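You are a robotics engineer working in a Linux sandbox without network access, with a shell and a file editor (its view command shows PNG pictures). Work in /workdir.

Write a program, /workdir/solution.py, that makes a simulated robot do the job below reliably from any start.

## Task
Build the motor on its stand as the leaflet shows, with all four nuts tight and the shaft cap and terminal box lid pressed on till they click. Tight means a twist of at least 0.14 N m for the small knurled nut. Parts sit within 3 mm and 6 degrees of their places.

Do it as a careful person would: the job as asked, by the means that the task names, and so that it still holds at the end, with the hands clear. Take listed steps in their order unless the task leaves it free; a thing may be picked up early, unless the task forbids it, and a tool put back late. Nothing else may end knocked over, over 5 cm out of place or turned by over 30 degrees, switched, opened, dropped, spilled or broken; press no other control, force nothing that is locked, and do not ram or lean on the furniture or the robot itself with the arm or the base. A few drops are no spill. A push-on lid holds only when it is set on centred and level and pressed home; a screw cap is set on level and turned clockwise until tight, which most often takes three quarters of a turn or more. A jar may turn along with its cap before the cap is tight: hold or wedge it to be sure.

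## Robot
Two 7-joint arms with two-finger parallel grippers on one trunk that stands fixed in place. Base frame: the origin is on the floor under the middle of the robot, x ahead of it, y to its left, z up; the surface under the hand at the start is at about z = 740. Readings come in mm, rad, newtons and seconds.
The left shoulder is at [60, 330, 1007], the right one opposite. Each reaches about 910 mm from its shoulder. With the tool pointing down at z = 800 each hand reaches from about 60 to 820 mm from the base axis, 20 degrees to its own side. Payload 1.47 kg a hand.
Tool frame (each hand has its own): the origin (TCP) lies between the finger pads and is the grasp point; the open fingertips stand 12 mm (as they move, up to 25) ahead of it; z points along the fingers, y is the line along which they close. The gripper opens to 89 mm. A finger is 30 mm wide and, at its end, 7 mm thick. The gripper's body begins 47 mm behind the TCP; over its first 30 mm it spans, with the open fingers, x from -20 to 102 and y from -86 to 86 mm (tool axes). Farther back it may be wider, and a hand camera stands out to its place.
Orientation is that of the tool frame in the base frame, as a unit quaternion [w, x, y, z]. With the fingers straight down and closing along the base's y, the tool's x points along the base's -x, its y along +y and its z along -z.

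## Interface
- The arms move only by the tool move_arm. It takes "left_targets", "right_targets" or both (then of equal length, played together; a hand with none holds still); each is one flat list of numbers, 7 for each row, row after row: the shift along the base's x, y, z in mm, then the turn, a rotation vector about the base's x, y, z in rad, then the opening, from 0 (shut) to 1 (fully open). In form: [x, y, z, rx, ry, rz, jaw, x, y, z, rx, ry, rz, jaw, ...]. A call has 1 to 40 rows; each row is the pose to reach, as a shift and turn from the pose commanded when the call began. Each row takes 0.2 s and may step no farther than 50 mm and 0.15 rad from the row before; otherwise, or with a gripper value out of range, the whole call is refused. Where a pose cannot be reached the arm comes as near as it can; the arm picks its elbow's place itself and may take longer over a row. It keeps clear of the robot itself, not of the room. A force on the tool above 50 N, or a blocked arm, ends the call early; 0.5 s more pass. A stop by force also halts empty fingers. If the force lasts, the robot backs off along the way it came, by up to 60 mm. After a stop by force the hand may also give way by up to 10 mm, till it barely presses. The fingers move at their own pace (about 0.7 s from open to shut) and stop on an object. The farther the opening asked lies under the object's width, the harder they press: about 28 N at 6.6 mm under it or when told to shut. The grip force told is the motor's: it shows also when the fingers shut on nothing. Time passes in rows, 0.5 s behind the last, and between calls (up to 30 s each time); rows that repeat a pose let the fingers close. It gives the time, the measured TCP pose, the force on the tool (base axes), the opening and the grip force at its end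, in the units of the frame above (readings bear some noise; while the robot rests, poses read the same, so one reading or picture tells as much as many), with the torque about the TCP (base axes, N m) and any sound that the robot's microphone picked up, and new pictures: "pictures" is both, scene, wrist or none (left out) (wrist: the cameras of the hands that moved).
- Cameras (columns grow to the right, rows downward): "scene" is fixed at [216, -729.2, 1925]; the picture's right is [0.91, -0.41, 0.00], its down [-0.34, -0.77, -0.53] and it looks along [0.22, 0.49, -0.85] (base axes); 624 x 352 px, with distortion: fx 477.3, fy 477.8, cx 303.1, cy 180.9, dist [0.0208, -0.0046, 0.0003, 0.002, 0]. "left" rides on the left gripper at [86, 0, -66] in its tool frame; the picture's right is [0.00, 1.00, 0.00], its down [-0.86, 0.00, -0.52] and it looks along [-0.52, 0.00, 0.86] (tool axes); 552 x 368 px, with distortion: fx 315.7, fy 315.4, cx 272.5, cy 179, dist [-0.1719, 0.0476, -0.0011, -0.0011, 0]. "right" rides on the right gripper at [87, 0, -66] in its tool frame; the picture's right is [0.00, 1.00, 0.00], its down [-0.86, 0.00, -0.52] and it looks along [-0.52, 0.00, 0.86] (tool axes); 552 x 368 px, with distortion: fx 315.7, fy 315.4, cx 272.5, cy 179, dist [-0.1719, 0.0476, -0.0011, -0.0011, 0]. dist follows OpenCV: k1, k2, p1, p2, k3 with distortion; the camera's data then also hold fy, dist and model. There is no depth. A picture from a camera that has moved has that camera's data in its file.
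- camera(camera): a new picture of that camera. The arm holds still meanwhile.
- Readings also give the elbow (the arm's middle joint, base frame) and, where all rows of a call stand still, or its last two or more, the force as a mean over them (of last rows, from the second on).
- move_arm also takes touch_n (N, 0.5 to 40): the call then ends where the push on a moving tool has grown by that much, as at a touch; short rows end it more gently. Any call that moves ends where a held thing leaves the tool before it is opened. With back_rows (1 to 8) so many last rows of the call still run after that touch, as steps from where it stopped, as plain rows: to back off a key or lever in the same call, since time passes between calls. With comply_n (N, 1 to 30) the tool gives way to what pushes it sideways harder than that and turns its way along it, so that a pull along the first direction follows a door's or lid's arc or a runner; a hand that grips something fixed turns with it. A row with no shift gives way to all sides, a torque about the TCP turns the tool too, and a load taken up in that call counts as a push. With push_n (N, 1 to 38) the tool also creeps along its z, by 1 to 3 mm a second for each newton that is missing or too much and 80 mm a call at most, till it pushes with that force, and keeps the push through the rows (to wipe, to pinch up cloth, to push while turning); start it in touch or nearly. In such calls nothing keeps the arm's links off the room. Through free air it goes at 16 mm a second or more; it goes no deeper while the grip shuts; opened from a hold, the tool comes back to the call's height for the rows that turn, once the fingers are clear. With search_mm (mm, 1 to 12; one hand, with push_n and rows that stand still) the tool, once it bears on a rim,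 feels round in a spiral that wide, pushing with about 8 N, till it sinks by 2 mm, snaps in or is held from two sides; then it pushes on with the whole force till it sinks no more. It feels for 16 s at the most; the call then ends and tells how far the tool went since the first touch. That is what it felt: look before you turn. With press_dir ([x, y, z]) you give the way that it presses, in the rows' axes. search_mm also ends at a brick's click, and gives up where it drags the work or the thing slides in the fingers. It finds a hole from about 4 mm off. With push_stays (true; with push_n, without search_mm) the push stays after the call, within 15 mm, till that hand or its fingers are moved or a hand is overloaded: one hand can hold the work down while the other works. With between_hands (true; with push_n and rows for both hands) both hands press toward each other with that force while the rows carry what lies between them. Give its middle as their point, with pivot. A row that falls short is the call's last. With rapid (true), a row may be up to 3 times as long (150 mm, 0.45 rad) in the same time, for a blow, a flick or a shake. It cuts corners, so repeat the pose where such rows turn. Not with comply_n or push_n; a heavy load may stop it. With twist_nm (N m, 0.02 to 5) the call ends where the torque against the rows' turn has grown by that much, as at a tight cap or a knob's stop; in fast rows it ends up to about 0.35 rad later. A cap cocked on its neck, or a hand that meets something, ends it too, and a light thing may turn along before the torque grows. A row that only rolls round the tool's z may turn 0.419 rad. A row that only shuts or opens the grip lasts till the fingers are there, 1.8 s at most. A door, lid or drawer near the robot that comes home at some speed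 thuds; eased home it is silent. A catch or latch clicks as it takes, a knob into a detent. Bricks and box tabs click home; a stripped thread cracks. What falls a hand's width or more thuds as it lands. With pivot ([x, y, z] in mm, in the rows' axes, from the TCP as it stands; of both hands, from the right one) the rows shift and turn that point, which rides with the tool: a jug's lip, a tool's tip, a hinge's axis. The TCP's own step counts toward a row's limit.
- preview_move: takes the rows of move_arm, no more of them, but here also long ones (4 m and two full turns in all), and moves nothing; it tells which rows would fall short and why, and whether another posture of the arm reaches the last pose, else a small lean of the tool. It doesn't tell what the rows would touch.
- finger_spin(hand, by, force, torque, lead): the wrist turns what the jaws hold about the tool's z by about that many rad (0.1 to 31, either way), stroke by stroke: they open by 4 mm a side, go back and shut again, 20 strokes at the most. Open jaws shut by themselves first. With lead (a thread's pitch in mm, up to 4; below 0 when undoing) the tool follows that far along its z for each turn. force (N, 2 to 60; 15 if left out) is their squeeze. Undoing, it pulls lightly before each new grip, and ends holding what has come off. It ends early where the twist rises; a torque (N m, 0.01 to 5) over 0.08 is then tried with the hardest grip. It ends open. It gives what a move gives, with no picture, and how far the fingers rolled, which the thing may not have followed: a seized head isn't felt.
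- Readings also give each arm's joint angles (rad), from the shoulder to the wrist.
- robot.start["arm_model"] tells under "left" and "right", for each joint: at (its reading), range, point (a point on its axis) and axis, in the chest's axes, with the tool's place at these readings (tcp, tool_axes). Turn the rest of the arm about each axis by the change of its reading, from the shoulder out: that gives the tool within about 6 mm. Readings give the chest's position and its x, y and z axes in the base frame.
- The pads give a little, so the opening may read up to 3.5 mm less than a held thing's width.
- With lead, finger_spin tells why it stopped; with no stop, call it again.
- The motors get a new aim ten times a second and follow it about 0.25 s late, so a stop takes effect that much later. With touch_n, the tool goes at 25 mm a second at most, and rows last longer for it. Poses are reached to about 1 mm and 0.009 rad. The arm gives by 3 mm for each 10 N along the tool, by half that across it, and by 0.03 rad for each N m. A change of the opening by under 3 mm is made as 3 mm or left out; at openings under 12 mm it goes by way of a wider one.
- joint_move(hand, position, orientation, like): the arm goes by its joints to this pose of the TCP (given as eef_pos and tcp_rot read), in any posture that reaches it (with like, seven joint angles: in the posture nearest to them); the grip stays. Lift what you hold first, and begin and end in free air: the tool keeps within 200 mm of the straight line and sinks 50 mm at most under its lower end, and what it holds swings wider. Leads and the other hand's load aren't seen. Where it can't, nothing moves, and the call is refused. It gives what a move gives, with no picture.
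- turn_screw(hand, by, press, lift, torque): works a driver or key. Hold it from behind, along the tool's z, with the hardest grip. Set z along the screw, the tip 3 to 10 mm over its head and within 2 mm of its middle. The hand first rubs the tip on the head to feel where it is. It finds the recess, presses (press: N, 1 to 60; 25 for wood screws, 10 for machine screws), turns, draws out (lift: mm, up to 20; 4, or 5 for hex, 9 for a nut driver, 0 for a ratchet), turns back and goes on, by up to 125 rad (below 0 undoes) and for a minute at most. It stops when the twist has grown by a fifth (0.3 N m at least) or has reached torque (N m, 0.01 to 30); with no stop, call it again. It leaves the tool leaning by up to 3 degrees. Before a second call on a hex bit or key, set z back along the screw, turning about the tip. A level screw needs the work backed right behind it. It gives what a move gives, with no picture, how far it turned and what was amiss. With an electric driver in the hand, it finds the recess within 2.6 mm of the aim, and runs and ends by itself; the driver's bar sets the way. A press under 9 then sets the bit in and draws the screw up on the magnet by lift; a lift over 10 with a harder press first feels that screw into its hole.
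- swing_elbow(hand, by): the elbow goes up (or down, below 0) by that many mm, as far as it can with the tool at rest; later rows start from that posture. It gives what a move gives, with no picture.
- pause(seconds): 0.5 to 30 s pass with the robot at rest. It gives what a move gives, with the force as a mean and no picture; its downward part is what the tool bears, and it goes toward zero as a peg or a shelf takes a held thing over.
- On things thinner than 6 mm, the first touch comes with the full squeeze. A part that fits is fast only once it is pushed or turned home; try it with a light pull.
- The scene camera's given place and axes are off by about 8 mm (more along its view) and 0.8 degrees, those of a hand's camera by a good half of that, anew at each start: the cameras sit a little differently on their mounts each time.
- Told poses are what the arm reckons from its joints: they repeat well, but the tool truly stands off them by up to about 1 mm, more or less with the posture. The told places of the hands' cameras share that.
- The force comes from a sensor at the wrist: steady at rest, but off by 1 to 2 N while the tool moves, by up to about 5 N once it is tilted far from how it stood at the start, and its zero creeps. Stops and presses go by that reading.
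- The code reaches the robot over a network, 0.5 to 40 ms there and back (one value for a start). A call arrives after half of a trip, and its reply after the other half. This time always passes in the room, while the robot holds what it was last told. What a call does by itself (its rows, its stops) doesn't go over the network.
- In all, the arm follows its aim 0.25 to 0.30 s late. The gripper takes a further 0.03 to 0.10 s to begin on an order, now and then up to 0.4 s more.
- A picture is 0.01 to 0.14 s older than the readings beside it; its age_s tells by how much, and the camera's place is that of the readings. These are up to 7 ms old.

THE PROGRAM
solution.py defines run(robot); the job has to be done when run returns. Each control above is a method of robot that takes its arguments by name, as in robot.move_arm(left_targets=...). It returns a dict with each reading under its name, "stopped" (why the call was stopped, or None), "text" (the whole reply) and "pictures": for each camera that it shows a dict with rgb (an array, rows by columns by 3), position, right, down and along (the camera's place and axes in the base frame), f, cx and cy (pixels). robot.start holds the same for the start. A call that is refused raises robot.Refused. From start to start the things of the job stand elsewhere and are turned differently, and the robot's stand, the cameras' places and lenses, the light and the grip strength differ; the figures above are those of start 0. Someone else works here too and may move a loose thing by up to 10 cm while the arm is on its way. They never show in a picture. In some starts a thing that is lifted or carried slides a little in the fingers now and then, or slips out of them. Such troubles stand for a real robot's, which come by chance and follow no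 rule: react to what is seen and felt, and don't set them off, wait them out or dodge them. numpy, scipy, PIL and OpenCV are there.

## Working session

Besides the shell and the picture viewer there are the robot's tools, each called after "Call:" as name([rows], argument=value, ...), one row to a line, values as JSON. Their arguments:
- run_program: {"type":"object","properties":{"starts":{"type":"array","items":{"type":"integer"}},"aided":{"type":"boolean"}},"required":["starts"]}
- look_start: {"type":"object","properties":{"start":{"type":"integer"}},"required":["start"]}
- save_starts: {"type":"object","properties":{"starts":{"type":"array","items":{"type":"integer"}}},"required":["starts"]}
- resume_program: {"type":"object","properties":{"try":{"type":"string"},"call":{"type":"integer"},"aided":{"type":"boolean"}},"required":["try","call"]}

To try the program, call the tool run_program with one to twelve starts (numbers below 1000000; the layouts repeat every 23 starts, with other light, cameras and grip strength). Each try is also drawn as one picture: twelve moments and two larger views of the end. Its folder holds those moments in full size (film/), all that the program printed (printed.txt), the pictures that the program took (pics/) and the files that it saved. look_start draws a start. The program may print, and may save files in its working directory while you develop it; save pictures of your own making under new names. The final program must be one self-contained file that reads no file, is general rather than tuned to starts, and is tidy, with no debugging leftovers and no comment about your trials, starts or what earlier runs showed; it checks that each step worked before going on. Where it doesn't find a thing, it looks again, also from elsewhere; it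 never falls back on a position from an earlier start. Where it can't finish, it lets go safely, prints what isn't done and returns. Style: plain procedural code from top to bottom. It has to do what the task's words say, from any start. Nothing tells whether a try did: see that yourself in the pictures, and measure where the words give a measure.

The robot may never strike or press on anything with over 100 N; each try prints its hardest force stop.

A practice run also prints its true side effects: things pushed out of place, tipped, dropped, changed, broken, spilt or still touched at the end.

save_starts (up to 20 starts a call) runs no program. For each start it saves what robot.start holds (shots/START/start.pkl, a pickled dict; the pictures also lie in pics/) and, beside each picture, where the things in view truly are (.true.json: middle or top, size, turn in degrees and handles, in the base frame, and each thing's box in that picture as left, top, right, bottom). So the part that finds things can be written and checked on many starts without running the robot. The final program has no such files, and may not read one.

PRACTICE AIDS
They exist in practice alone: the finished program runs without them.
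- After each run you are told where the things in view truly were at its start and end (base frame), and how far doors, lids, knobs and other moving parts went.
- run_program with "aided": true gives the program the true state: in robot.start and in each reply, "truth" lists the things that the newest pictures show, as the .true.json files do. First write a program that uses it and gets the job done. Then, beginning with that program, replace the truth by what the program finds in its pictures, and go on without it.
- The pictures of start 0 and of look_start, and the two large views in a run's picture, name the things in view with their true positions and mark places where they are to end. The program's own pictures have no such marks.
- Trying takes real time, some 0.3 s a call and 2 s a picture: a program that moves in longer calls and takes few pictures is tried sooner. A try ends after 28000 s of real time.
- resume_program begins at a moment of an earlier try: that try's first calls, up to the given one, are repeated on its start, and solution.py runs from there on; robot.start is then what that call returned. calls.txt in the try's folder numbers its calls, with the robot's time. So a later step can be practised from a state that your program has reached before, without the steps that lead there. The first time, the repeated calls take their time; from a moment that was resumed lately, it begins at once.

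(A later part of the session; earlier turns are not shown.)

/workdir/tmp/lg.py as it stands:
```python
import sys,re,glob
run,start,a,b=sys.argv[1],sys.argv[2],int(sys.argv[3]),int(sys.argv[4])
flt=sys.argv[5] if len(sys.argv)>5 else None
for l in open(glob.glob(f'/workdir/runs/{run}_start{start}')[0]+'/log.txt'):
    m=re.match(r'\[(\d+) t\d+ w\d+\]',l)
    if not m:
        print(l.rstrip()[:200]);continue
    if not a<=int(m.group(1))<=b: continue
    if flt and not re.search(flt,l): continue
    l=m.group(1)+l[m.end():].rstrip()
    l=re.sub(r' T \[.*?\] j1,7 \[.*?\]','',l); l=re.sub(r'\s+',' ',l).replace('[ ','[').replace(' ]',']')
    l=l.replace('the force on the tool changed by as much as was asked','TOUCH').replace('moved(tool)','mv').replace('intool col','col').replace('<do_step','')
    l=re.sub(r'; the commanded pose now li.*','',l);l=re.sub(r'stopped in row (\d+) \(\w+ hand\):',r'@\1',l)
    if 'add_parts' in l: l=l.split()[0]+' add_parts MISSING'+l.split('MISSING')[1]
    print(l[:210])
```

```bash
cd /workdir; grep -h "finger_spin" runs/02[1279]_start*/log.txt runs/03*_start*/log.txt | sed 's/.*fingers rolled: //' | awk '{r=$1; s=$4; $1=$2=$3=$4=$5=""; b=(r<1?"<1":r<2?"<2":r<4?"<4":r<5.9?"<5.9":"6"); gsub(/[0-9.]+/,"#"); n[b" "$0]++} END{for(k in n) print n[k],k}' | sort -k2; grep "finger_spin" runs/02[1279]_start*/log.txt runs/03*_start*/log.txt | grep -v "stopped: the torque" | sed 's/log.txt//; s/ p \[.*yaw/ yaw/; s/F \[.*j1,7//' | cut -c1-200; grep "finger_spin\|roll<screw_down.*torque grew" runs/033_start1015/log.txt | sed 's/ p \[.*yaw/ yaw/' | cut -c1-250; python3 tmp/lg.py 033 1015 270 304 | grep -v "follow_stand\|fit find" | cut -c1-330 | tail -22
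```

```text
7 6     
1 6      stopped: the twist at the wrist rose to the torque asked for
1 <1      stopped: the arm has no room for the strokes
3 <1      stopped: the jaws are shut, and hold nothing
178 <1      stopped: the twist at the wrist rose to the torque asked for
4 <2      stopped: the twist at the wrist rose to the torque asked for
3 <4      stopped: the twist at the wrist rose to the torque asked for
2 <5.9     
1 <5.9      stopped: the twist at the wrist rose to the torque asked for
runs/021_start55/:[199 t397 w1128] R screw_down<set_in finger_spin yaw -128/0 gap 31.2 0N  [ 0.4 -0.2] fingers rolled: 0.367 | strokes: 2 | stopped: the twist at the wrist rose to the torque asked for
runs/021_start55/:[235 t500 w1455] R screw_down<set_in finger_spin yaw -113/0 gap 31.2 0N  [ 0.7 -0.3] fingers rolled: 0.192 | strokes: 2 | stopped: the twist at the wrist rose to the torque asked for
runs/021_start55/:[272 t603 w1831] R screw_down<set_in finger_spin yaw -131/-0 gap 31.2 0N  [ 0.4 -0.1] fingers rolled: 0.175 | strokes: 2 | stopped: the twist at the wrist rose to the torque asked fo
runs/021_start55/:[308 t712 w2182] R screw_down<set_in finger_spin yaw -96/0 gap 32.3 0N  [ 0.8 -0.7] fingers rolled: 1.012 | strokes: 2 | stopped: the twist at the wrist rose to the torque asked for
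runs/021_start56/:[198 t387 w1061] R screw_down<set_in finger_spin yaw -117/0 gap 31.3 0N  [ 0.9 -0.6] fingers rolled: 0.175 | strokes: 2 | stopped: the twist at the wrist rose to the torque asked for
runs/021_start56/:[236 t487 w1380] R screw_down<set_in finger_spin yaw -130/0 gap 31.3 0N  [ 1.1 -0.2] fingers rolled: 0.035 | strokes: 2 | stopped: the twist at the wrist rose to the torque asked for
runs/021_start56/:[275 t587 w1716] R screw_down<set_in finger_spin yaw -176/0 gap 31.3 0N  [0.9 0.5] fingers rolled: 0.175 | strokes: 2 | stopped: the twist at the wrist rose to the torque asked for
runs/021_start56/:[308 t685 w2030] R screw_down<set_in finger_spin yaw -152/0 gap 31.3 0N  [0.7 0.1] fingers rolled: 0.017 | strokes: 2 | stopped: the twist at the wrist rose to the torque asked for
runs/021_start57/:[189 t375 w1204] R screw_down<set_in finger_spin yaw -180/-0 gap 31.6 0N  [1.4 0.5] fingers rolled: 0.175 | strokes: 2 | stopped: the twist at the wrist rose to the torque asked for
runs/021_start57/:[224 t502 w1664] L screw_down<set_in finger_spin yaw 101/-0 gap 31.2 0N  [ 0.2 -1. ] fingers rolled: 0.017 | strokes: 2 | stopped: the twist at the wrist rose to the torque asked for
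runs/021_start57/:[261 t613 w2038] R screw_down<set_in finger_spin yaw -123/0 gap 31.6 0N  [ 1.3 -0.3] fingers rolled: 0.017 | strokes: 2 | stopped: the twist at the wrist rose to the torque asked for
runs/021_start57/:[299 t721 w2380] R screw_down<set_in finger_spin yaw -135/-0 gap 32.4 0N  [ 1.1 -0.1] fingers rolled: 1.082 | strokes: 2 | stopped: the twist at the wrist rose to the torque asked fo
runs/021_start59/:[212 t421 w1147] R screw_down<set_in finger_spin yaw -172/0 gap 31.2 0N  [0.6 0.3] fingers rolled: 0.017 | strokes: 2 | stopped: the twist at the wrist rose to the torque asked for
runs/021_start59/:[245 t521 w1496] R screw_down<set_in finger_spin yaw -153/0 gap 31.2 0N  [0.7 0.2] fingers rolled: 0.175 | strokes: 2 | stopped: the twist at the wrist rose to the torque asked for
runs/021_start59/:[300 t653 w1866] R screw_down<set_in finger_spin yaw -160/0 gap 31.2 0N  [0.7 0.2] fingers rolled: 0.017 | strokes: 2 | stopped: the twist at the wrist rose to the torque asked for
runs/021_start60/:[185 t386 w1072] R screw_down<set_in finger_spin yaw -172/1 gap 31.1 0N  [0.9 0.2] fingers rolled: 0.017 | strokes: 2 | stopped: the twist at the wrist rose to the torque asked for
runs/021_start60/:[218 t481 w1391] R screw_down<set_in finger_spin yaw -149/0 gap 31.1 0N  [0.9 0. ] fingers rolled: 0.017 | strokes: 2 | stopped: the twist at the wrist rose to the torque asked for
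runs/021_start60/:[251 t581 w1743] R screw_down<set_in finger_spin yaw -178/0 gap 31.1 0N  [1.2 0.4] fingers rolled: 0.175 | strokes: 2 | stopped: the twist at the wrist rose to the torque asked for
runs/021_start60/:[284 t685 w2079] R screw_down<set_in finger_spin yaw -152/0 gap 31.1 0N  [ 0.8 -0. ] fingers rolled: 0.175 | strokes: 2 | stopped: the twist at the wrist rose to the torque asked for
runs/021_start61/:[217 t416 w1176] R screw_down<set_in finger_spin yaw -172/-0 gap 31.2 0N  [0.7 0.3] fingers rolled: 0.017 | strokes: 2 | stopped: the twist at the wrist rose to the torque asked for
runs/021_start61/:[252 t517 w1512] R screw_down<set_in finger_spin yaw -138/-0 gap 31.2 0N  [ 0.8 -0.1] fingers rolled: 0.175 | strokes: 2 | stopped: the twist at the wrist rose to the torque asked fo
runs/021_start61/:[286 t611 w1855] R screw_down<set_in finger_spin yaw -169/0 gap 31.2 0N  [0.8 0.4] fingers rolled: 0.175 | strokes: 2 | stopped: the twist at the wrist rose to the torque asked for
runs/021_start61/:[319 t714 w2199] R screw_down<set_in finger_spin yaw -147/-0 gap 31.2 0N  [0.6 0. ] fingers rolled: 0.175 | strokes: 2 | stopped: the twist at the wrist rose to the torque asked for
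runs/021_start63/:[217 t421 w1154] R screw_down<set_in finger_spin yaw -163/0 gap 31.1 0N  [0.6 0. ] fingers rolled: 0.035 | strokes: 2 | stopped: the twist at the wrist rose to the torque asked for
runs/021_start63/:[250 t519 w1494] R screw_down<set_in finger_spin yaw -147/-0 gap 31.1 0N  [ 0.7 -0.1] fingers rolled: 0.017 | strokes: 2 | stopped: the twist at the wrist rose to the torque asked fo
runs/021_start63/:[286 t619 w1827] R screw_down<set_in finger_spin yaw -132/-0 gap 31.1 0N  [ 0.4 -0.3] fingers rolled: 0.017 | strokes: 2 | stopped: the twist at the wrist rose to the torque asked fo
runs/021_start63/:[318 t715 w2143] R screw_down<set_in finger_spin yaw -133/0 gap 31.1 0N  [ 0.5 -0.3] fingers rolled: 0.017 | strokes: 2 | stopped: the twist at the wrist rose to the torque asked for
runs/021_start64/:[180 t378 w1054] R screw_down<set_in finger_spin yaw -168/-0 gap 31.2 0N  [0.7 0.4] fingers rolled: 0.157 | strokes: 2 | stopped: the twist at the wrist rose to the torque asked for
runs/021_start64/:[214 t479 w1371] L screw_down<set_in finger_spin yaw 184/0 gap 31.2 0N  [0.4 0.5] fingers rolled: 0.157 | strokes: 2 | stopped: the twist at the wrist rose to the torque asked for
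runs/021_start64/:[251 t583 w1718] R screw_down<set_in finger_spin yaw -126/-0 gap 31.2 0N  [ 0.7 -0.2] fingers rolled: 0.175 | strokes: 2 | stopped: the twist at the wrist rose to the torque asked fo
runs/021_start64/:[284 t680 w2038] R screw_down<set_in finger_spin yaw -125/-0 gap 31.2 0N  [ 0.6 -0.4] fingers rolled: 0.175 | strokes: 2 | stopped: the twist at the wrist rose to the torque asked fo
runs/021_start72/:[238 t464 w1204] L screw_down<set_in finger_spin yaw 142/-0 gap 31.2 0N  [ 0.2 -0.4] fingers rolled: 0.017 | strokes: 2 | stopped: the twist at the wrist rose to the torque asked for
runs/021_start72/:[274 t558 w1531] L screw_down<set_in finger_spin yaw 120/-0 gap 31.2 0N  [ 0.2 -0.6] fingers rolled: 0.035 | strokes: 2 | stopped: the twist at the wrist rose to the torque asked for
runs/021_start72/:[384 t791 w1933] L screw_down<set_in finger_spin yaw 52/1 gap 0.0 23N  [ 0.3 -1.9] fingers rolled: 0.0 | strokes: 0 | stopped: the jaws are shut, and hold nothing
runs/021_start72/:[385 t793 w1936] L screw_down<set_in finger_spin yaw 52/1 gap 0.0 23N  [ 0.3 -1.9] fingers rolled: 0.0 | strokes: 0 | stopped: the jaws are shut, and hold nothing
runs/021_start72/:[386 t795 w1938] L screw_down<set_in finger_spin yaw 52/1 gap 0.0 23N  [ 0.3 -1.9] fingers rolled: 0.0 | strokes: 0 | stopped: the jaws are shut, and hold nothing
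runs/021_start77/:[200 t394 w1077] R screw_down<set_in finger_spin yaw -166/-0 gap 31.2 0N  [0.8 0.2] fingers rolled: 0.017 | strokes: 2 | stopped: the twist at the wrist rose to the torque asked for
runs/021_start77/:[237 t493 w1412] R screw_down<set_in finger_spin yaw -169/0 gap 31.2 0N  [0.9 0.3] fingers rolled: 0.192 | strokes: 2 | stopped: the twist at the wrist rose to the torque asked for
runs/021_start77/:[270 t586 w1731] R screw_down<set_in finger_spin yaw -136/-0 gap 31.2 0N  [ 0.6 -0.2] fingers rolled: 0.017 | strokes: 2 | stopped: the twist at the wrist rose to the torque asked fo
runs/021_start77/:[306 t683 w2056] R screw_down<set_in finger_spin yaw -171/0 gap 31.2 0N  [0.8 0.5] fingers rolled: 0.175 | strokes: 2 | stopped: the twist at the wrist rose to the torque asked for
runs/021_start85/:[216 t419 w1156] R screw_down<set_in finger_spin yaw -146/0 gap 31.2 0N  [ 0.8 -0.1] fingers rolled: 0.035 | strokes: 2 | stopped: the twist at the wrist rose to the torque asked for
runs/021_start85/:[253 t522 w1499] R screw_down<set_in finger_spin yaw -132/-0 gap 31.2 0N  [ 0.8 -0.4] fingers rolled: 0.017 | strokes: 2 | stopped: the twist at the wrist rose to the torque asked fo
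runs/021_start85/:[286 t618 w1838] R screw_down<set_in finger_spin yaw -178/-0 gap 31.2 0N  [0.7 0.4] fingers rolled: 0.035 | strokes: 2 | stopped: the twist at the wrist rose to the torque asked for
runs/021_start85/:[320 t721 w2187] R screw_down<set_in finger_spin yaw -129/-0 gap 31.2 0N  [ 0.7 -0.3] fingers rolled: 0.192 | strokes: 2 | stopped: the twist at the wrist rose to the torque asked fo
runs/022_start104/:[237 t464 w1328] L screw_down<set_in finger_spin yaw 169/0 gap 31.2 0N  [0.4 0. ] fingers rolled: 0.017 | strokes: 2 | stopped: the twist at the wrist rose to the torque asked for
runs/022_start104/:[271 t564 w1713] L screw_down<set_in finger_spin yaw 156/-0 gap 31.2 0N  [ 0.4 -0. ] fingers rolled: 0.175 | strokes: 2 | stopped: the twist at the wrist rose to the torque asked fo
runs/022_start104/:[311 t667 w1951] L screw_down<set_in finger_spin yaw 143/-0 gap 31.2 0N  [ 0.3 -0.2] fingers rolled: 0.192 | strokes: 2 | stopped: the twist at the wrist rose to the torque asked fo
runs/022_start104/:[346 t763 w2224] L screw_down<set_in finger_spin yaw 146/-0 gap 31.2 0N  [ 0.2 -0.2] fingers rolled: 0.192 | strokes: 2 | stopped: the twist at the wrist rose to the torque asked fo
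runs/022_start200/:[219 t427 w1253] R screw_down<set_in finger_spin yaw -166/-0 gap 31.1 0N  [0.6 0.4] fingers rolled: 0.017 | strokes: 2 | stopped: the twist at the wrist rose to the torque asked for
runs/022_start200/:[252 t526 w1661] R screw_down<set_in finger_spin yaw -157/0 gap 31.1 0N  [0.5 0.1] fingers rolled: 0.175 | strokes: 2 | stopped: the twist at the wrist rose to the torque asked for
runs/022_start200/:[285 t622 w1887] R screw_down<set_in finger_spin yaw -167/-0 gap 31.1 0N  [0.5 0.3] fingers rolled: 0.175 | strokes: 2 | stopped: the twist at the wrist rose to the torque asked for
runs/022_start200/:[325 t728 w2173] R screw_down<set_in finger_spin yaw -180/-0 gap 31.1 0N  [0.7 0.6] fingers rolled: 0.017 | strokes: 2 | stopped: the twist at the wrist rose to the torque asked for
runs/022_start203/:[225 t430 w1224] R screw_down<set_in finger_spin yaw -158/0 gap 31.2 0N  [0.5 0. ] fingers rolled: 0.035 | strokes: 2 | stopped: the twist at the wrist rose to the torque asked for
runs/022_start203/:[261 t543 w1663] L screw_down<set_in finger_spin yaw 141/-0 gap 31.2 0N  [2.9 0.4] fingers rolled: 0.017 | strokes: 2 | stopped: the twist at the wrist rose to the torque asked for
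runs/022_start203/:[297 t645 w1947] R screw_down<set_in finger_spin yaw -176/-0 gap 31.2 0N  [0.6 0.4] fingers rolled: 0.017 | strokes: 2 | stopped: the twist at the wrist rose to the torque asked for
runs/022_start203/:[335 t757 w2262] L screw_down<set_in finger_spin yaw 159/0 gap 31.2 0N  [0.6 0. ] fingers rolled: 0.035 | strokes: 2 | stopped: the twist at the wrist rose to the torque asked for
runs/022_start59/:[223 t427 w1247] R screw_down<set_in finger_spin yaw -175/-0 gap 31.2 0N  [0.8 0.3] fingers rolled: 0.175 | strokes: 2 | stopped: the twist at the wrist rose to the torque asked for
runs/022_start59/:[259 t528 w1666] R screw_down<set_in finger_spin yaw -153/0 gap 31.2 0N  [0.8 0.1] fingers rolled: 0.175 | strokes: 2 | stopped: the twist at the wrist rose to the torque asked for
runs/022_start59/:[297 t635 w1938] R screw_down<set_in finger_spin yaw -158/-0 gap 31.2 0N  [0.7 0.2] fingers rolled: 0.175 | strokes: 2 | stopped: the twist at the wrist rose to the torque asked for
runs/022_start59/:[335 t743 w2238] R screw_down<set_in finger_spin yaw -169/-0 gap 31.2 0N  [0.7 0.3] fingers rolled: 0.017 | strokes: 2 | stopped: the twist at the wrist rose to the torque asked for
runs/022_start72/:[271 t520 w1438] L screw_down<set_in finger_spin yaw 156/-0 gap 31.2 0N  [-0.  0.] fingers rolled: 0.017 | strokes: 2 | stopped: the twist at the wrist rose to the torque asked for
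runs/022_start81/:[261 t516 w1395] L screw_down<set_in finger_spin yaw 200/0 gap 31.2 0N  [0.5 0.4] fingers rolled: 0.035 | strokes: 2 | stopped: the twist at the wrist rose to the torque asked for
runs/022_start81/:[294 t617 w1777] L screw_down<set_in finger_spin yaw 166/0 gap 31.2 0N  [0.6 0.1] fingers rolled: 0.035 | strokes: 2 | stopped: the twist at the wrist rose to the torque asked for
runs/022_start81/:[327 t711 w1992] L screw_down<set_in finger_spin yaw 136/-0 gap 31.2 0N  [ 0.3 -0.4] fingers rolled: 0.192 | strokes: 2 | stopped: the twist at the wrist rose to the torque asked for
runs/022_start81/:[361 t810 w2311] L screw_down<set_in finger_spin yaw 150/0 gap 31.2 0N  [ 0.2 -0.2] fingers rolled: 0.192 | strokes: 2 | stopped: the twist at the wrist rose to the torque asked for
runs/022_start85/:[231 t453 w1358] R screw_down<set_in finger_spin yaw -106/-0 gap 32.5 0N  [ 0.6 -0.7] fingers rolled: 0.838 | strokes: 2 | stopped: the twist at the wrist rose to the torque asked fo
runs/022_start85/:[263 t549 w1776] R screw_down<set_in finger_spin yaw -142/0 gap 31.2 0N  [ 0.6 -0.1] fingers rolled: 0.035 | strokes: 2 | stopped: the twist at the wrist rose to the torque asked for
runs/022_start85/:[297 t648 w2011] R screw_down<set_in finger_spin yaw -177/0 gap 31.2 0N  [0.6 0.5] fingers rolled: 0.017 | strokes: 2 | stopped: the twist at the wrist rose to the torque asked for
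runs/022_start85/:[335 t755 w2338] R screw_down<set_in finger_spin yaw -163/0 gap 31.2 0N  [0.7 0.4] fingers rolled: 0.035 | strokes: 2 | stopped: the twist at the wrist rose to the torque asked for
runs/022_start95/:[222 t426 w1274] L screw_down<set_in finger_spin yaw 161/-0 gap 31.1 0N  [ 0.3 -0.1] fingers rolled: 0.017 | strokes: 2 | stopped: the twist at the wrist rose to the torque asked for
runs/022_start95/:[257 t519 w1649] L screw_down<set_in finger_spin yaw 153/-0 gap 31.1 0N  [ 0.3 -0. ] fingers rolled: 0.175 | strokes: 2 | stopped: the twist at the wrist rose to the torque asked for
runs/022_start95/:[310 t656 w1986] L screw_down<set_in finger_spin yaw 157/0 gap 31.1 0N  [ 0.3 -0. ] fingers rolled: 0.175 | strokes: 2 | stopped: the twist at the wrist rose to the torque asked for
runs/022_start95/:[345 t759 w2273] L screw_down<set_in finger_spin yaw 143/-0 gap 31.1 0N  [ 0.2 -0.3] fingers rolled: 0.175 | strokes: 2 | stopped: the twist at the wrist rose to the torque asked for
< truncated lines 83-152 >
... to the torque asked fo
runs/032_start316/:[469 t1203 w2093] R screw_down<set_in finger_spin yaw -165/-0 gap 31.3 0N  [0.5 0.1] stops so far: 5, the hardest at 50 N | fingers rolled: 0.017 | strokes: 2 | stopped: the twist a
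runs/032_start316/:[555 t1440 w2452] L screw_down<set_in finger_spin yaw 158/-0 gap 31.3 0N  [0.7 0.1] stops so far: 5, the hardest at 50 N | fingers rolled: 0.035 | strokes: 2 | stopped: the twist at
runs/032_start316/:[612 t1585 w2685] R screw_down<set_in finger_spin yaw -177/-0 gap 31.3 0N  [0.5 0.4] stops so far: 5, the hardest at 50 N | fingers rolled: 0.035 | strokes: 2 | stopped: the twist a
runs/032_start316/:[649 t1700 w2920] R screw_down<set_in finger_spin yaw -161/-0 gap 31.3 0N  [0.5 0.2] stops so far: 5, the hardest at 50 N | fingers rolled: 0.192 | strokes: 2 | stopped: the twist a
runs/032_start321/:[527 t1303 w2218] R screw_down<set_in finger_spin yaw -177/0 gap 31.1 0N  [1.1 0. ] fingers rolled: 0.017 | strokes: 2 | stopped: the twist at the wrist rose to the torque asked for
runs/032_start321/:[561 t1410 w2488] R screw_down<set_in finger_spin yaw -170/0 gap 31.1 0N  [2.7 0.9] fingers rolled: 0.017 | strokes: 2 | stopped: the twist at the wrist rose to the torque asked for
runs/032_start321/:[598 t1533 w2733] R screw_down<set_in finger_spin yaw -185/0 gap 31.1 0N  [0.3 0.6] fingers rolled: 0.175 | strokes: 2 | stopped: the twist at the wrist rose to the torque asked for
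runs/032_start321/:[631 t1640 w2979] R screw_down<set_in finger_spin yaw -162/-0 gap 31.1 0N  [0.4 0.2] fingers rolled: 0.017 | strokes: 2 | stopped: the twist at the wrist rose to the torque asked fo
runs/033_start1013/:[256 t462 w839] R screw_down<set_in finger_spin yaw -293/-0 gap 31.2 0N  [1.1 2.3] fingers rolled: 0.192 | strokes: 2 | stopped: the twist at the wrist rose to the torque asked for
runs/033_start1013/:[304 t583 w1123] L screw_down<set_in finger_spin yaw 145/-0 gap 31.2 0N  [ 0.5 -0.3] fingers rolled: 0.017 | strokes: 2 | stopped: the twist at the wrist rose to the torque asked f
runs/033_start1013/:[342 t691 w1423] R screw_down<set_in finger_spin yaw -111/-0 gap 31.2 0N  [ 0.8 -0.6] fingers rolled: 0.017 | strokes: 2 | stopped: the twist at the wrist rose to the torque asked 
runs/033_start1013/:[379 t792 w1741] R screw_down<set_in finger_spin yaw -162/0 gap 31.2 0N  [0.6 0.2] fingers rolled: 0.017 | strokes: 2 | stopped: the twist at the wrist rose to the torque asked for
runs/033_start1014/:[189 t380 w735] R screw_down<set_in finger_spin yaw -168/-0 gap 31.2 0N  [0.8 0.2] fingers rolled: 0.017 | strokes: 2 | stopped: the twist at the wrist rose to the torque asked for
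runs/033_start1014/:[227 t487 w993] R screw_down<set_in finger_spin yaw -155/-0 gap 31.2 0N  [0.9 0.1] fingers rolled: 0.017 | strokes: 2 | stopped: the twist at the wrist rose to the torque asked for
runs/033_start1014/:[262 t587 w1297] R screw_down<set_in finger_spin yaw -173/0 gap 31.2 0N  [0.7 0.4] fingers rolled: 0.175 | strokes: 2 | stopped: the twist at the wrist rose to the torque asked for
runs/033_start1014/:[298 t686 w1632] R screw_down<set_in finger_spin yaw -150/-0 gap 31.2 0N  [0.6 0.1] fingers rolled: 0.017 | strokes: 2 | stopped: the twist at the wrist rose to the torque asked fo
runs/033_start1015/:[226 t469 w877] L screw_down<set_in finger_spin yaw 142/0 gap 31.2 0N  [ 0.3 -0.4] fingers rolled: 2.74 | strokes: 5 | stopped: the twist at the wrist rose to the torque asked for
runs/033_start1015/:[262 t619 w1314] L screw_down<set_in finger_spin yaw 101/0 gap 31.6 0N  [ 0.3 -0.9] fingers rolled: 6.004 | strokes: 6
runs/033_start1015/:[263 t680 w1527] L screw_down<set_in finger_spin yaw -46/-0 gap 31.2 0N  [-0.2 -3.1] fingers rolled: 5.079 | strokes: 10
runs/033_start1015/:[264 t704 w1591] L screw_down<set_in finger_spin yaw -46/-0 gap 20.0 22N  [-0.2 -3.1] fingers rolled: 0.035 | strokes: 5 | stopped: the arm has no room for the strokes
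runs/033_start1015/:[301 t759 w1707] L screw_down<follow_up finger_spin yaw 272/-0 gap 31.6 0N  [-0.1  2.5] fingers rolled: 0.82 | strokes: 2 | stopped: the twist at the wrist rose to the torque asked
runs/033_start1016/:[180 t377 w724] R screw_down<set_in finger_spin yaw -172/0 gap 31.2 0N  [0.6 0.3] fingers rolled: 0.017 | strokes: 2 | stopped: the twist at the wrist rose to the torque asked for
runs/033_start1016/:[216 t481 w960] L screw_down<set_in finger_spin yaw 171/-0 gap 31.2 0N  [0.5 0.3] fingers rolled: 0.017 | strokes: 2 | stopped: the twist at the wrist rose to the torque asked for
runs/033_start1016/:[254 t586 w1257] R screw_down<set_in finger_spin yaw -164/0 gap 31.2 0N  [0.7 0.2] fingers rolled: 0.175 | strokes: 2 | stopped: the twist at the wrist rose to the torque asked for
runs/033_start1016/:[290 t687 w1597] R screw_down<set_in finger_spin yaw -170/-0 gap 31.2 0N  [0.6 0.4] fingers rolled: 0.175 | strokes: 2 | stopped: the twist at the wrist rose to the torque asked fo
runs/033_start1017/:[186 t374 w745] R screw_down<set_in finger_spin yaw -113/1 gap 31.3 0N  [ 0.9 -0.6] fingers rolled: 0.175 | strokes: 2 | stopped: the twist at the wrist rose to the torque asked fo
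runs/033_start1017/:[219 t470 w985] R screw_down<set_in finger_spin yaw -163/-0 gap 31.3 0N  [0.9 0.2] fingers rolled: 0.017 | strokes: 2 | stopped: the twist at the wrist rose to the torque asked for
runs/033_start1017/:[252 t574 w1282] R screw_down<set_in finger_spin yaw -134/0 gap 31.3 0N  [ 0.9 -0.1] fingers rolled: 0.175 | strokes: 2 | stopped: the twist at the wrist rose to the torque asked f
runs/033_start1017/:[286 t676 w1624] R screw_down<set_in finger_spin yaw -122/-0 gap 31.3 0N  [ 0.6 -0.4] fingers rolled: 0.175 | strokes: 2 | stopped: the twist at the wrist rose to the torque asked 
runs/033_start1018/:[187 t382 w727] R screw_down<set_in finger_spin yaw -98/0 gap 31.4 0N  [ 1.  -0.7] fingers rolled: 1.117 | strokes: 2 | stopped: the twist at the wrist rose to the torque asked for
runs/033_start1018/:[226 t483 w961] R screw_down<set_in finger_spin yaw -167/-0 gap 31.4 0N  [0.8 0.4] fingers rolled: 0.017 | strokes: 2 | stopped: the twist at the wrist rose to the torque asked for
runs/033_start1018/:[259 t580 w1244] R screw_down<set_in finger_spin yaw -150/-0 gap 31.4 0N  [0.7 0.2] fingers rolled: 0.192 | strokes: 2 | stopped: the twist at the wrist rose to the torque asked fo
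runs/033_start1018/:[301 t696 w1616] R screw_down<set_in finger_spin yaw -164/-0 gap 31.4 0N  [0.7 0.4] fingers rolled: 0.017 | strokes: 2 | stopped: the twist at the wrist rose to the torque asked fo
runs/033_start1019/:[207 t410 w777] R screw_down<set_in finger_spin yaw -176/0 gap 31.3 0N  [0.6 0.3] fingers rolled: 0.157 | strokes: 2 | stopped: the twist at the wrist rose to the torque asked for
runs/033_start1019/:[245 t513 w1024] L screw_down<set_in finger_spin yaw 138/-0 gap 31.3 0N  [ 0.6 -0.3] fingers rolled: 0.017 | strokes: 2 | stopped: the twist at the wrist rose to the torque asked f
runs/033_start1019/:[281 t620 w1353] R screw_down<set_in finger_spin yaw -176/0 gap 31.3 0N  [0.6 0.4] fingers rolled: 0.175 | strokes: 2 | stopped: the twist at the wrist rose to the torque asked for
runs/033_start1019/:[317 t720 w1694] R screw_down<set_in finger_spin yaw -153/-0 gap 31.3 0N  [0.5 0.1] fingers rolled: 0.175 | strokes: 2 | stopped: the twist at the wrist rose to the torque asked fo
runs/033_start1020/:[199 t398 w783] R screw_down<set_in finger_spin yaw -167/-0 gap 31.2 0N  [0.8 0.3] fingers rolled: 0.192 | strokes: 2 | stopped: the twist at the wrist rose to the torque asked for
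runs/033_start1020/:[236 t497 w1028] R screw_down<set_in finger_spin yaw -161/-0 gap 31.2 0N  [0.9 0.2] fingers rolled: 0.035 | strokes: 2 | stopped: the twist at the wrist rose to the torque asked fo
runs/033_start1020/:[273 t600 w1332] R screw_down<set_in finger_spin yaw -184/-0 gap 31.2 0N  [0.7 0.6] fingers rolled: 0.035 | strokes: 2 | stopped: the twist at the wrist rose to the torque asked fo
runs/033_start1020/:[307 t699 w1675] R screw_down<set_in finger_spin yaw -166/0 gap 31.2 0N  [0.8 0.4] fingers rolled: 0.035 | strokes: 2 | stopped: the twist at the wrist rose to the torque asked for
runs/033_start1021/:[195 t402 w769] R screw_down<set_in finger_spin yaw -163/0 gap 31.3 0N  [0.4 0.4] fingers rolled: 0.192 | strokes: 2 | stopped: the twist at the wrist rose to the torque asked for
runs/033_start1021/:[233 t508 w1029] R screw_down<set_in finger_spin yaw -143/0 gap 31.3 0N  [0.8 0.2] fingers rolled: 0.175 | strokes: 2 | stopped: the twist at the wrist rose to the torque asked for
runs/033_start1021/:[269 t612 w1331] R screw_down<set_in finger_spin yaw -152/0 gap 31.3 0N  [0.4 0.2] fingers rolled: 0.017 | strokes: 2 | stopped: the twist at the wrist rose to the torque asked for
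runs/033_start1021/:[305 t718 w1691] R screw_down<set_in finger_spin yaw -140/-0 gap 31.3 0N  [ 0.9 -0. ] fingers rolled: 0.017 | strokes: 2 | stopped: the twist at the wrist rose to the torque asked 
runs/033_start1022/:[230 t411 w811] R screw_down<set_in finger_spin yaw -150/1 gap 31.1 0N  [ 1.  -0.1] fingers rolled: 0.035 | strokes: 2 | stopped: the twist at the wrist rose to the torque asked fo
runs/033_start1022/:[263 t513 w1065] R screw_down<set_in finger_spin yaw -116/-0 gap 31.1 0N  [ 1.1 -0.5] fingers rolled: 0.89 | strokes: 2 | stopped: the twist at the wrist rose to the torque asked f
runs/033_start1022/:[300 t612 w1359] R screw_down<set_in finger_spin yaw -156/-0 gap 31.1 0N  [1.5 0.1] fingers rolled: 0.192 | strokes: 2 | stopped: the twist at the wrist rose to the torque asked fo
runs/033_start1022/:[333 t707 w1695] R screw_down<set_in finger_spin yaw -134/-0 gap 31.1 0N  [ 0.9 -0.2] fingers rolled: 0.175 | strokes: 2 | stopped: the twist at the wrist rose to the torque asked 
runs/033_start1023/:[186 t374 w725] R screw_down<set_in finger_spin yaw -141/-0 gap 31.2 0N  [ 1.3 -0.2] fingers rolled: 0.017 | strokes: 2 | stopped: the twist at the wrist rose to the torque asked f
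runs/033_start1023/:[218 t471 w967] R screw_down<set_in finger_spin yaw -133/-0 gap 31.2 0N  [ 1.2 -0. ] fingers rolled: 0.017 | strokes: 2 | stopped: the twist at the wrist rose to the torque asked f
runs/033_start1023/:[254 t568 w1246] R screw_down<set_in finger_spin yaw -133/-0 gap 31.2 0N  [ 1.2 -0.1] fingers rolled: 0.175 | strokes: 2 | stopped: the twist at the wrist rose to the torque asked 
runs/033_start1023/:[301 t690 w1602] R screw_down<set_in finger_spin yaw -154/0 gap 31.2 0N  [1.1 0.2] fingers rolled: 0.035 | strokes: 2 | stopped: the twist at the wrist rose to the torque asked for
runs/033_start1024/:[231 t448 w794] L screw_down<set_in finger_spin yaw 153/-0 gap 31.2 0N  [ 0.4 -0.3] fingers rolled: 0.175 | strokes: 2 | stopped: the twist at the wrist rose to the torque asked fo
runs/033_start1024/:[265 t552 w1042] L screw_down<set_in finger_spin yaw 144/-0 gap 31.2 0N  [ 0.5 -0.3] fingers rolled: 0.175 | strokes: 2 | stopped: the twist at the wrist rose to the torque asked f
runs/033_start1024/:[298 t645 w1321] L screw_down<set_in finger_spin yaw 149/0 gap 31.2 0N  [ 0.4 -0.2] fingers rolled: 0.017 | strokes: 2 | stopped: the twist at the wrist rose to the torque asked fo
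runs/033_start1024/:[337 t749 w1669] L screw_down<set_in finger_spin yaw 137/-0 gap 31.2 0N  [ 0.2 -0.4] fingers rolled: 0.017 | strokes: 2 | stopped: the twist at the wrist rose to the torque asked f
[225 t436 w809] L roll<screw_down 14 yaw 118/-0 gap 20.0 19N F [-0.3  0.   0.3] T [-0.08, 0.02, -0.06] j1,7 [ 0.3 -0.9] stopped in row 12 (left hand): the torque grew by the amount asked; the commanded pose is now the measured one
[226 t469 w877] L screw_down<set_in finger_spin yaw 142/0 gap 31.2 0N F [-0.5  0.1  0.3] T [-0.02, -0.09, -0.02] j1,7 [ 0.3 -0.4] fingers rolled: 2.74 | strokes: 5 | stopped: the twist at the wrist rose to the torque asked for
[261 t573 w1175] L roll<screw_down 14 yaw 115/0 gap 20.0 19N F [-1.1  0.   0.4] T [-0.1, -0.03, -0.08] j1,7 [ 0.3 -0.7] stopped in row 11 (left hand): the torque grew by the amount asked; the commanded pose is now the measured one
[262 t619 w1314] L screw_down<set_in finger_spin yaw 101/0 gap 31.6 0N F [-0.2  0.5  0.7] T [-0.1, -0.02, -0.03] j1,7 [ 0.3 -0.9] fingers rolled: 6.004 | strokes: 6
[263 t680 w1527] L screw_down<set_in finger_spin yaw -46/-0 gap 31.2 0N F [-0.2  0.2  0.9] T [-0.06, -0.01, -0.03] j1,7 [-0.2 -3.1] fingers rolled: 5.079 | strokes: 10
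[264 t704 w1591] L screw_down<set_in finger_spin yaw -46/-0 gap 20.0 22N F [-0.5  0.1  0.8] T [-0.05, -0.01, -0.04] j1,7 [-0.2 -3.1] fingers rolled: 0.035 | strokes: 5 | stopped: the arm has no room for the strokes
[300 t746 w1667] L roll<screw_down 14 yaw 276/-0 gap 20.0 20N F [ 0.9 -0.8  0.7] T [-0.09, -0.06, -0.08] j1,7 [-0.1  2.5] stopped in row 3 (left hand): the torque grew by the amount asked; the commanded pose is now the measured one
[301 t759 w1707] L screw_down<follow_up finger_spin yaw 272/-0 gap 31.6 0N F [0.1 0.1 0.9] T [-0.06, 0.01, -0.01] j1,7 [-0.1  2.5] fingers rolled: 0.82 | strokes: 2 | stopped: the twist at the wrist rose to the torque asked for
291 L travel<follow_up 12 p [677.1 77.3 944.8] tip 180.2 yaw -43/0 gap 30.4 0N F [-0.3 0.4 0.6] left hand out of reach, approached as far as the arm can: row 1 (row 1: joint 7 at its end (1 is at the shoulder);
291 !! follow_up TROUBLE the left hand didn't get to where it was sent
291 ** free_hands
292 L travel<find_in_place 2 p [676.3 78. 920.] tip 155.4 yaw -43/0 gap 30.4 0N F [-0.3 0.2 0.6]
293 ** find_in_place nut 107.5 True fast False
294 L travel<follow_up 12 p [676.2 77.8 953.6] tip 189.0 yaw -43/0 gap 30.4 0N F [-0.4 0.3 0.5] left hand out of reach, approached as far as the arm can: row 1 (row 1: joint 7 at its end (1 is at the shoulder);
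294 !! follow_up TROUBLE the left hand didn't get to where it was sent
294 ** free_hands
295 L travel<find_in_place 2 p [675.5 76.9 919.5] tip 154.9 yaw -43/0 gap 30.4 0N F [-0.2 0.2 0.8]
296 ** find_in_place nut 107.5 True fast False
297 L travel<follow_up 12 p [676.6 76.7 911.5] tip 146.9 yaw 14/0 gap 30.4 0N F [-0.2 0.1 0.7]
298 L roll<screw_down 14 p [676.7 78. 910.6] tip 146.0 yaw 310/0 gap 30.4 0N F [0.2 0.1 0.3]
299 L settle<screw_down 3 p [676.8 76.4 891.5] tip 126.9 yaw 310/0 gap 30.4 0N F [-0.2 0.3 0.6]
300 L roll<screw_down 14 p [677.3 76. 891.4] tip 126.4 yaw 276/-0 gap 20.0 20N F [0.9 -0.8 0.7] @3 the torque grew by the amount asked; the commanded pose is now the measured one
301 L screw_down<follow_up finger_spin p [677.3 75. 890.9] tip 126.3 yaw 272/-0 gap 31.6 0N F [0.1 0.1 0.9] fingers rolled: 0.82 | strokes: 2 | stopped: the twist at the wrist rose to the torque asked for
302 L open_fingers<follow_up 2 p [677.3 75. 890.9] tip 127.0 yaw 272/-0 gap 39.6 0N F [0.1 0.2 0.9]
302 ** follow_up
303 L travel<find_in_place 2 p [676.5 77.3 919.4] tip 155.5 yaw 272/-0 gap 39.6 0N F [-0.1 0.2 0.5]
304 ** find_in_place nut 107.5 True fast True
304 ** follow_up
304 === STEP 9 nut
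304 ** plan_grasp nut [584.2 -162.8 740.] -> right -15 0 False
```

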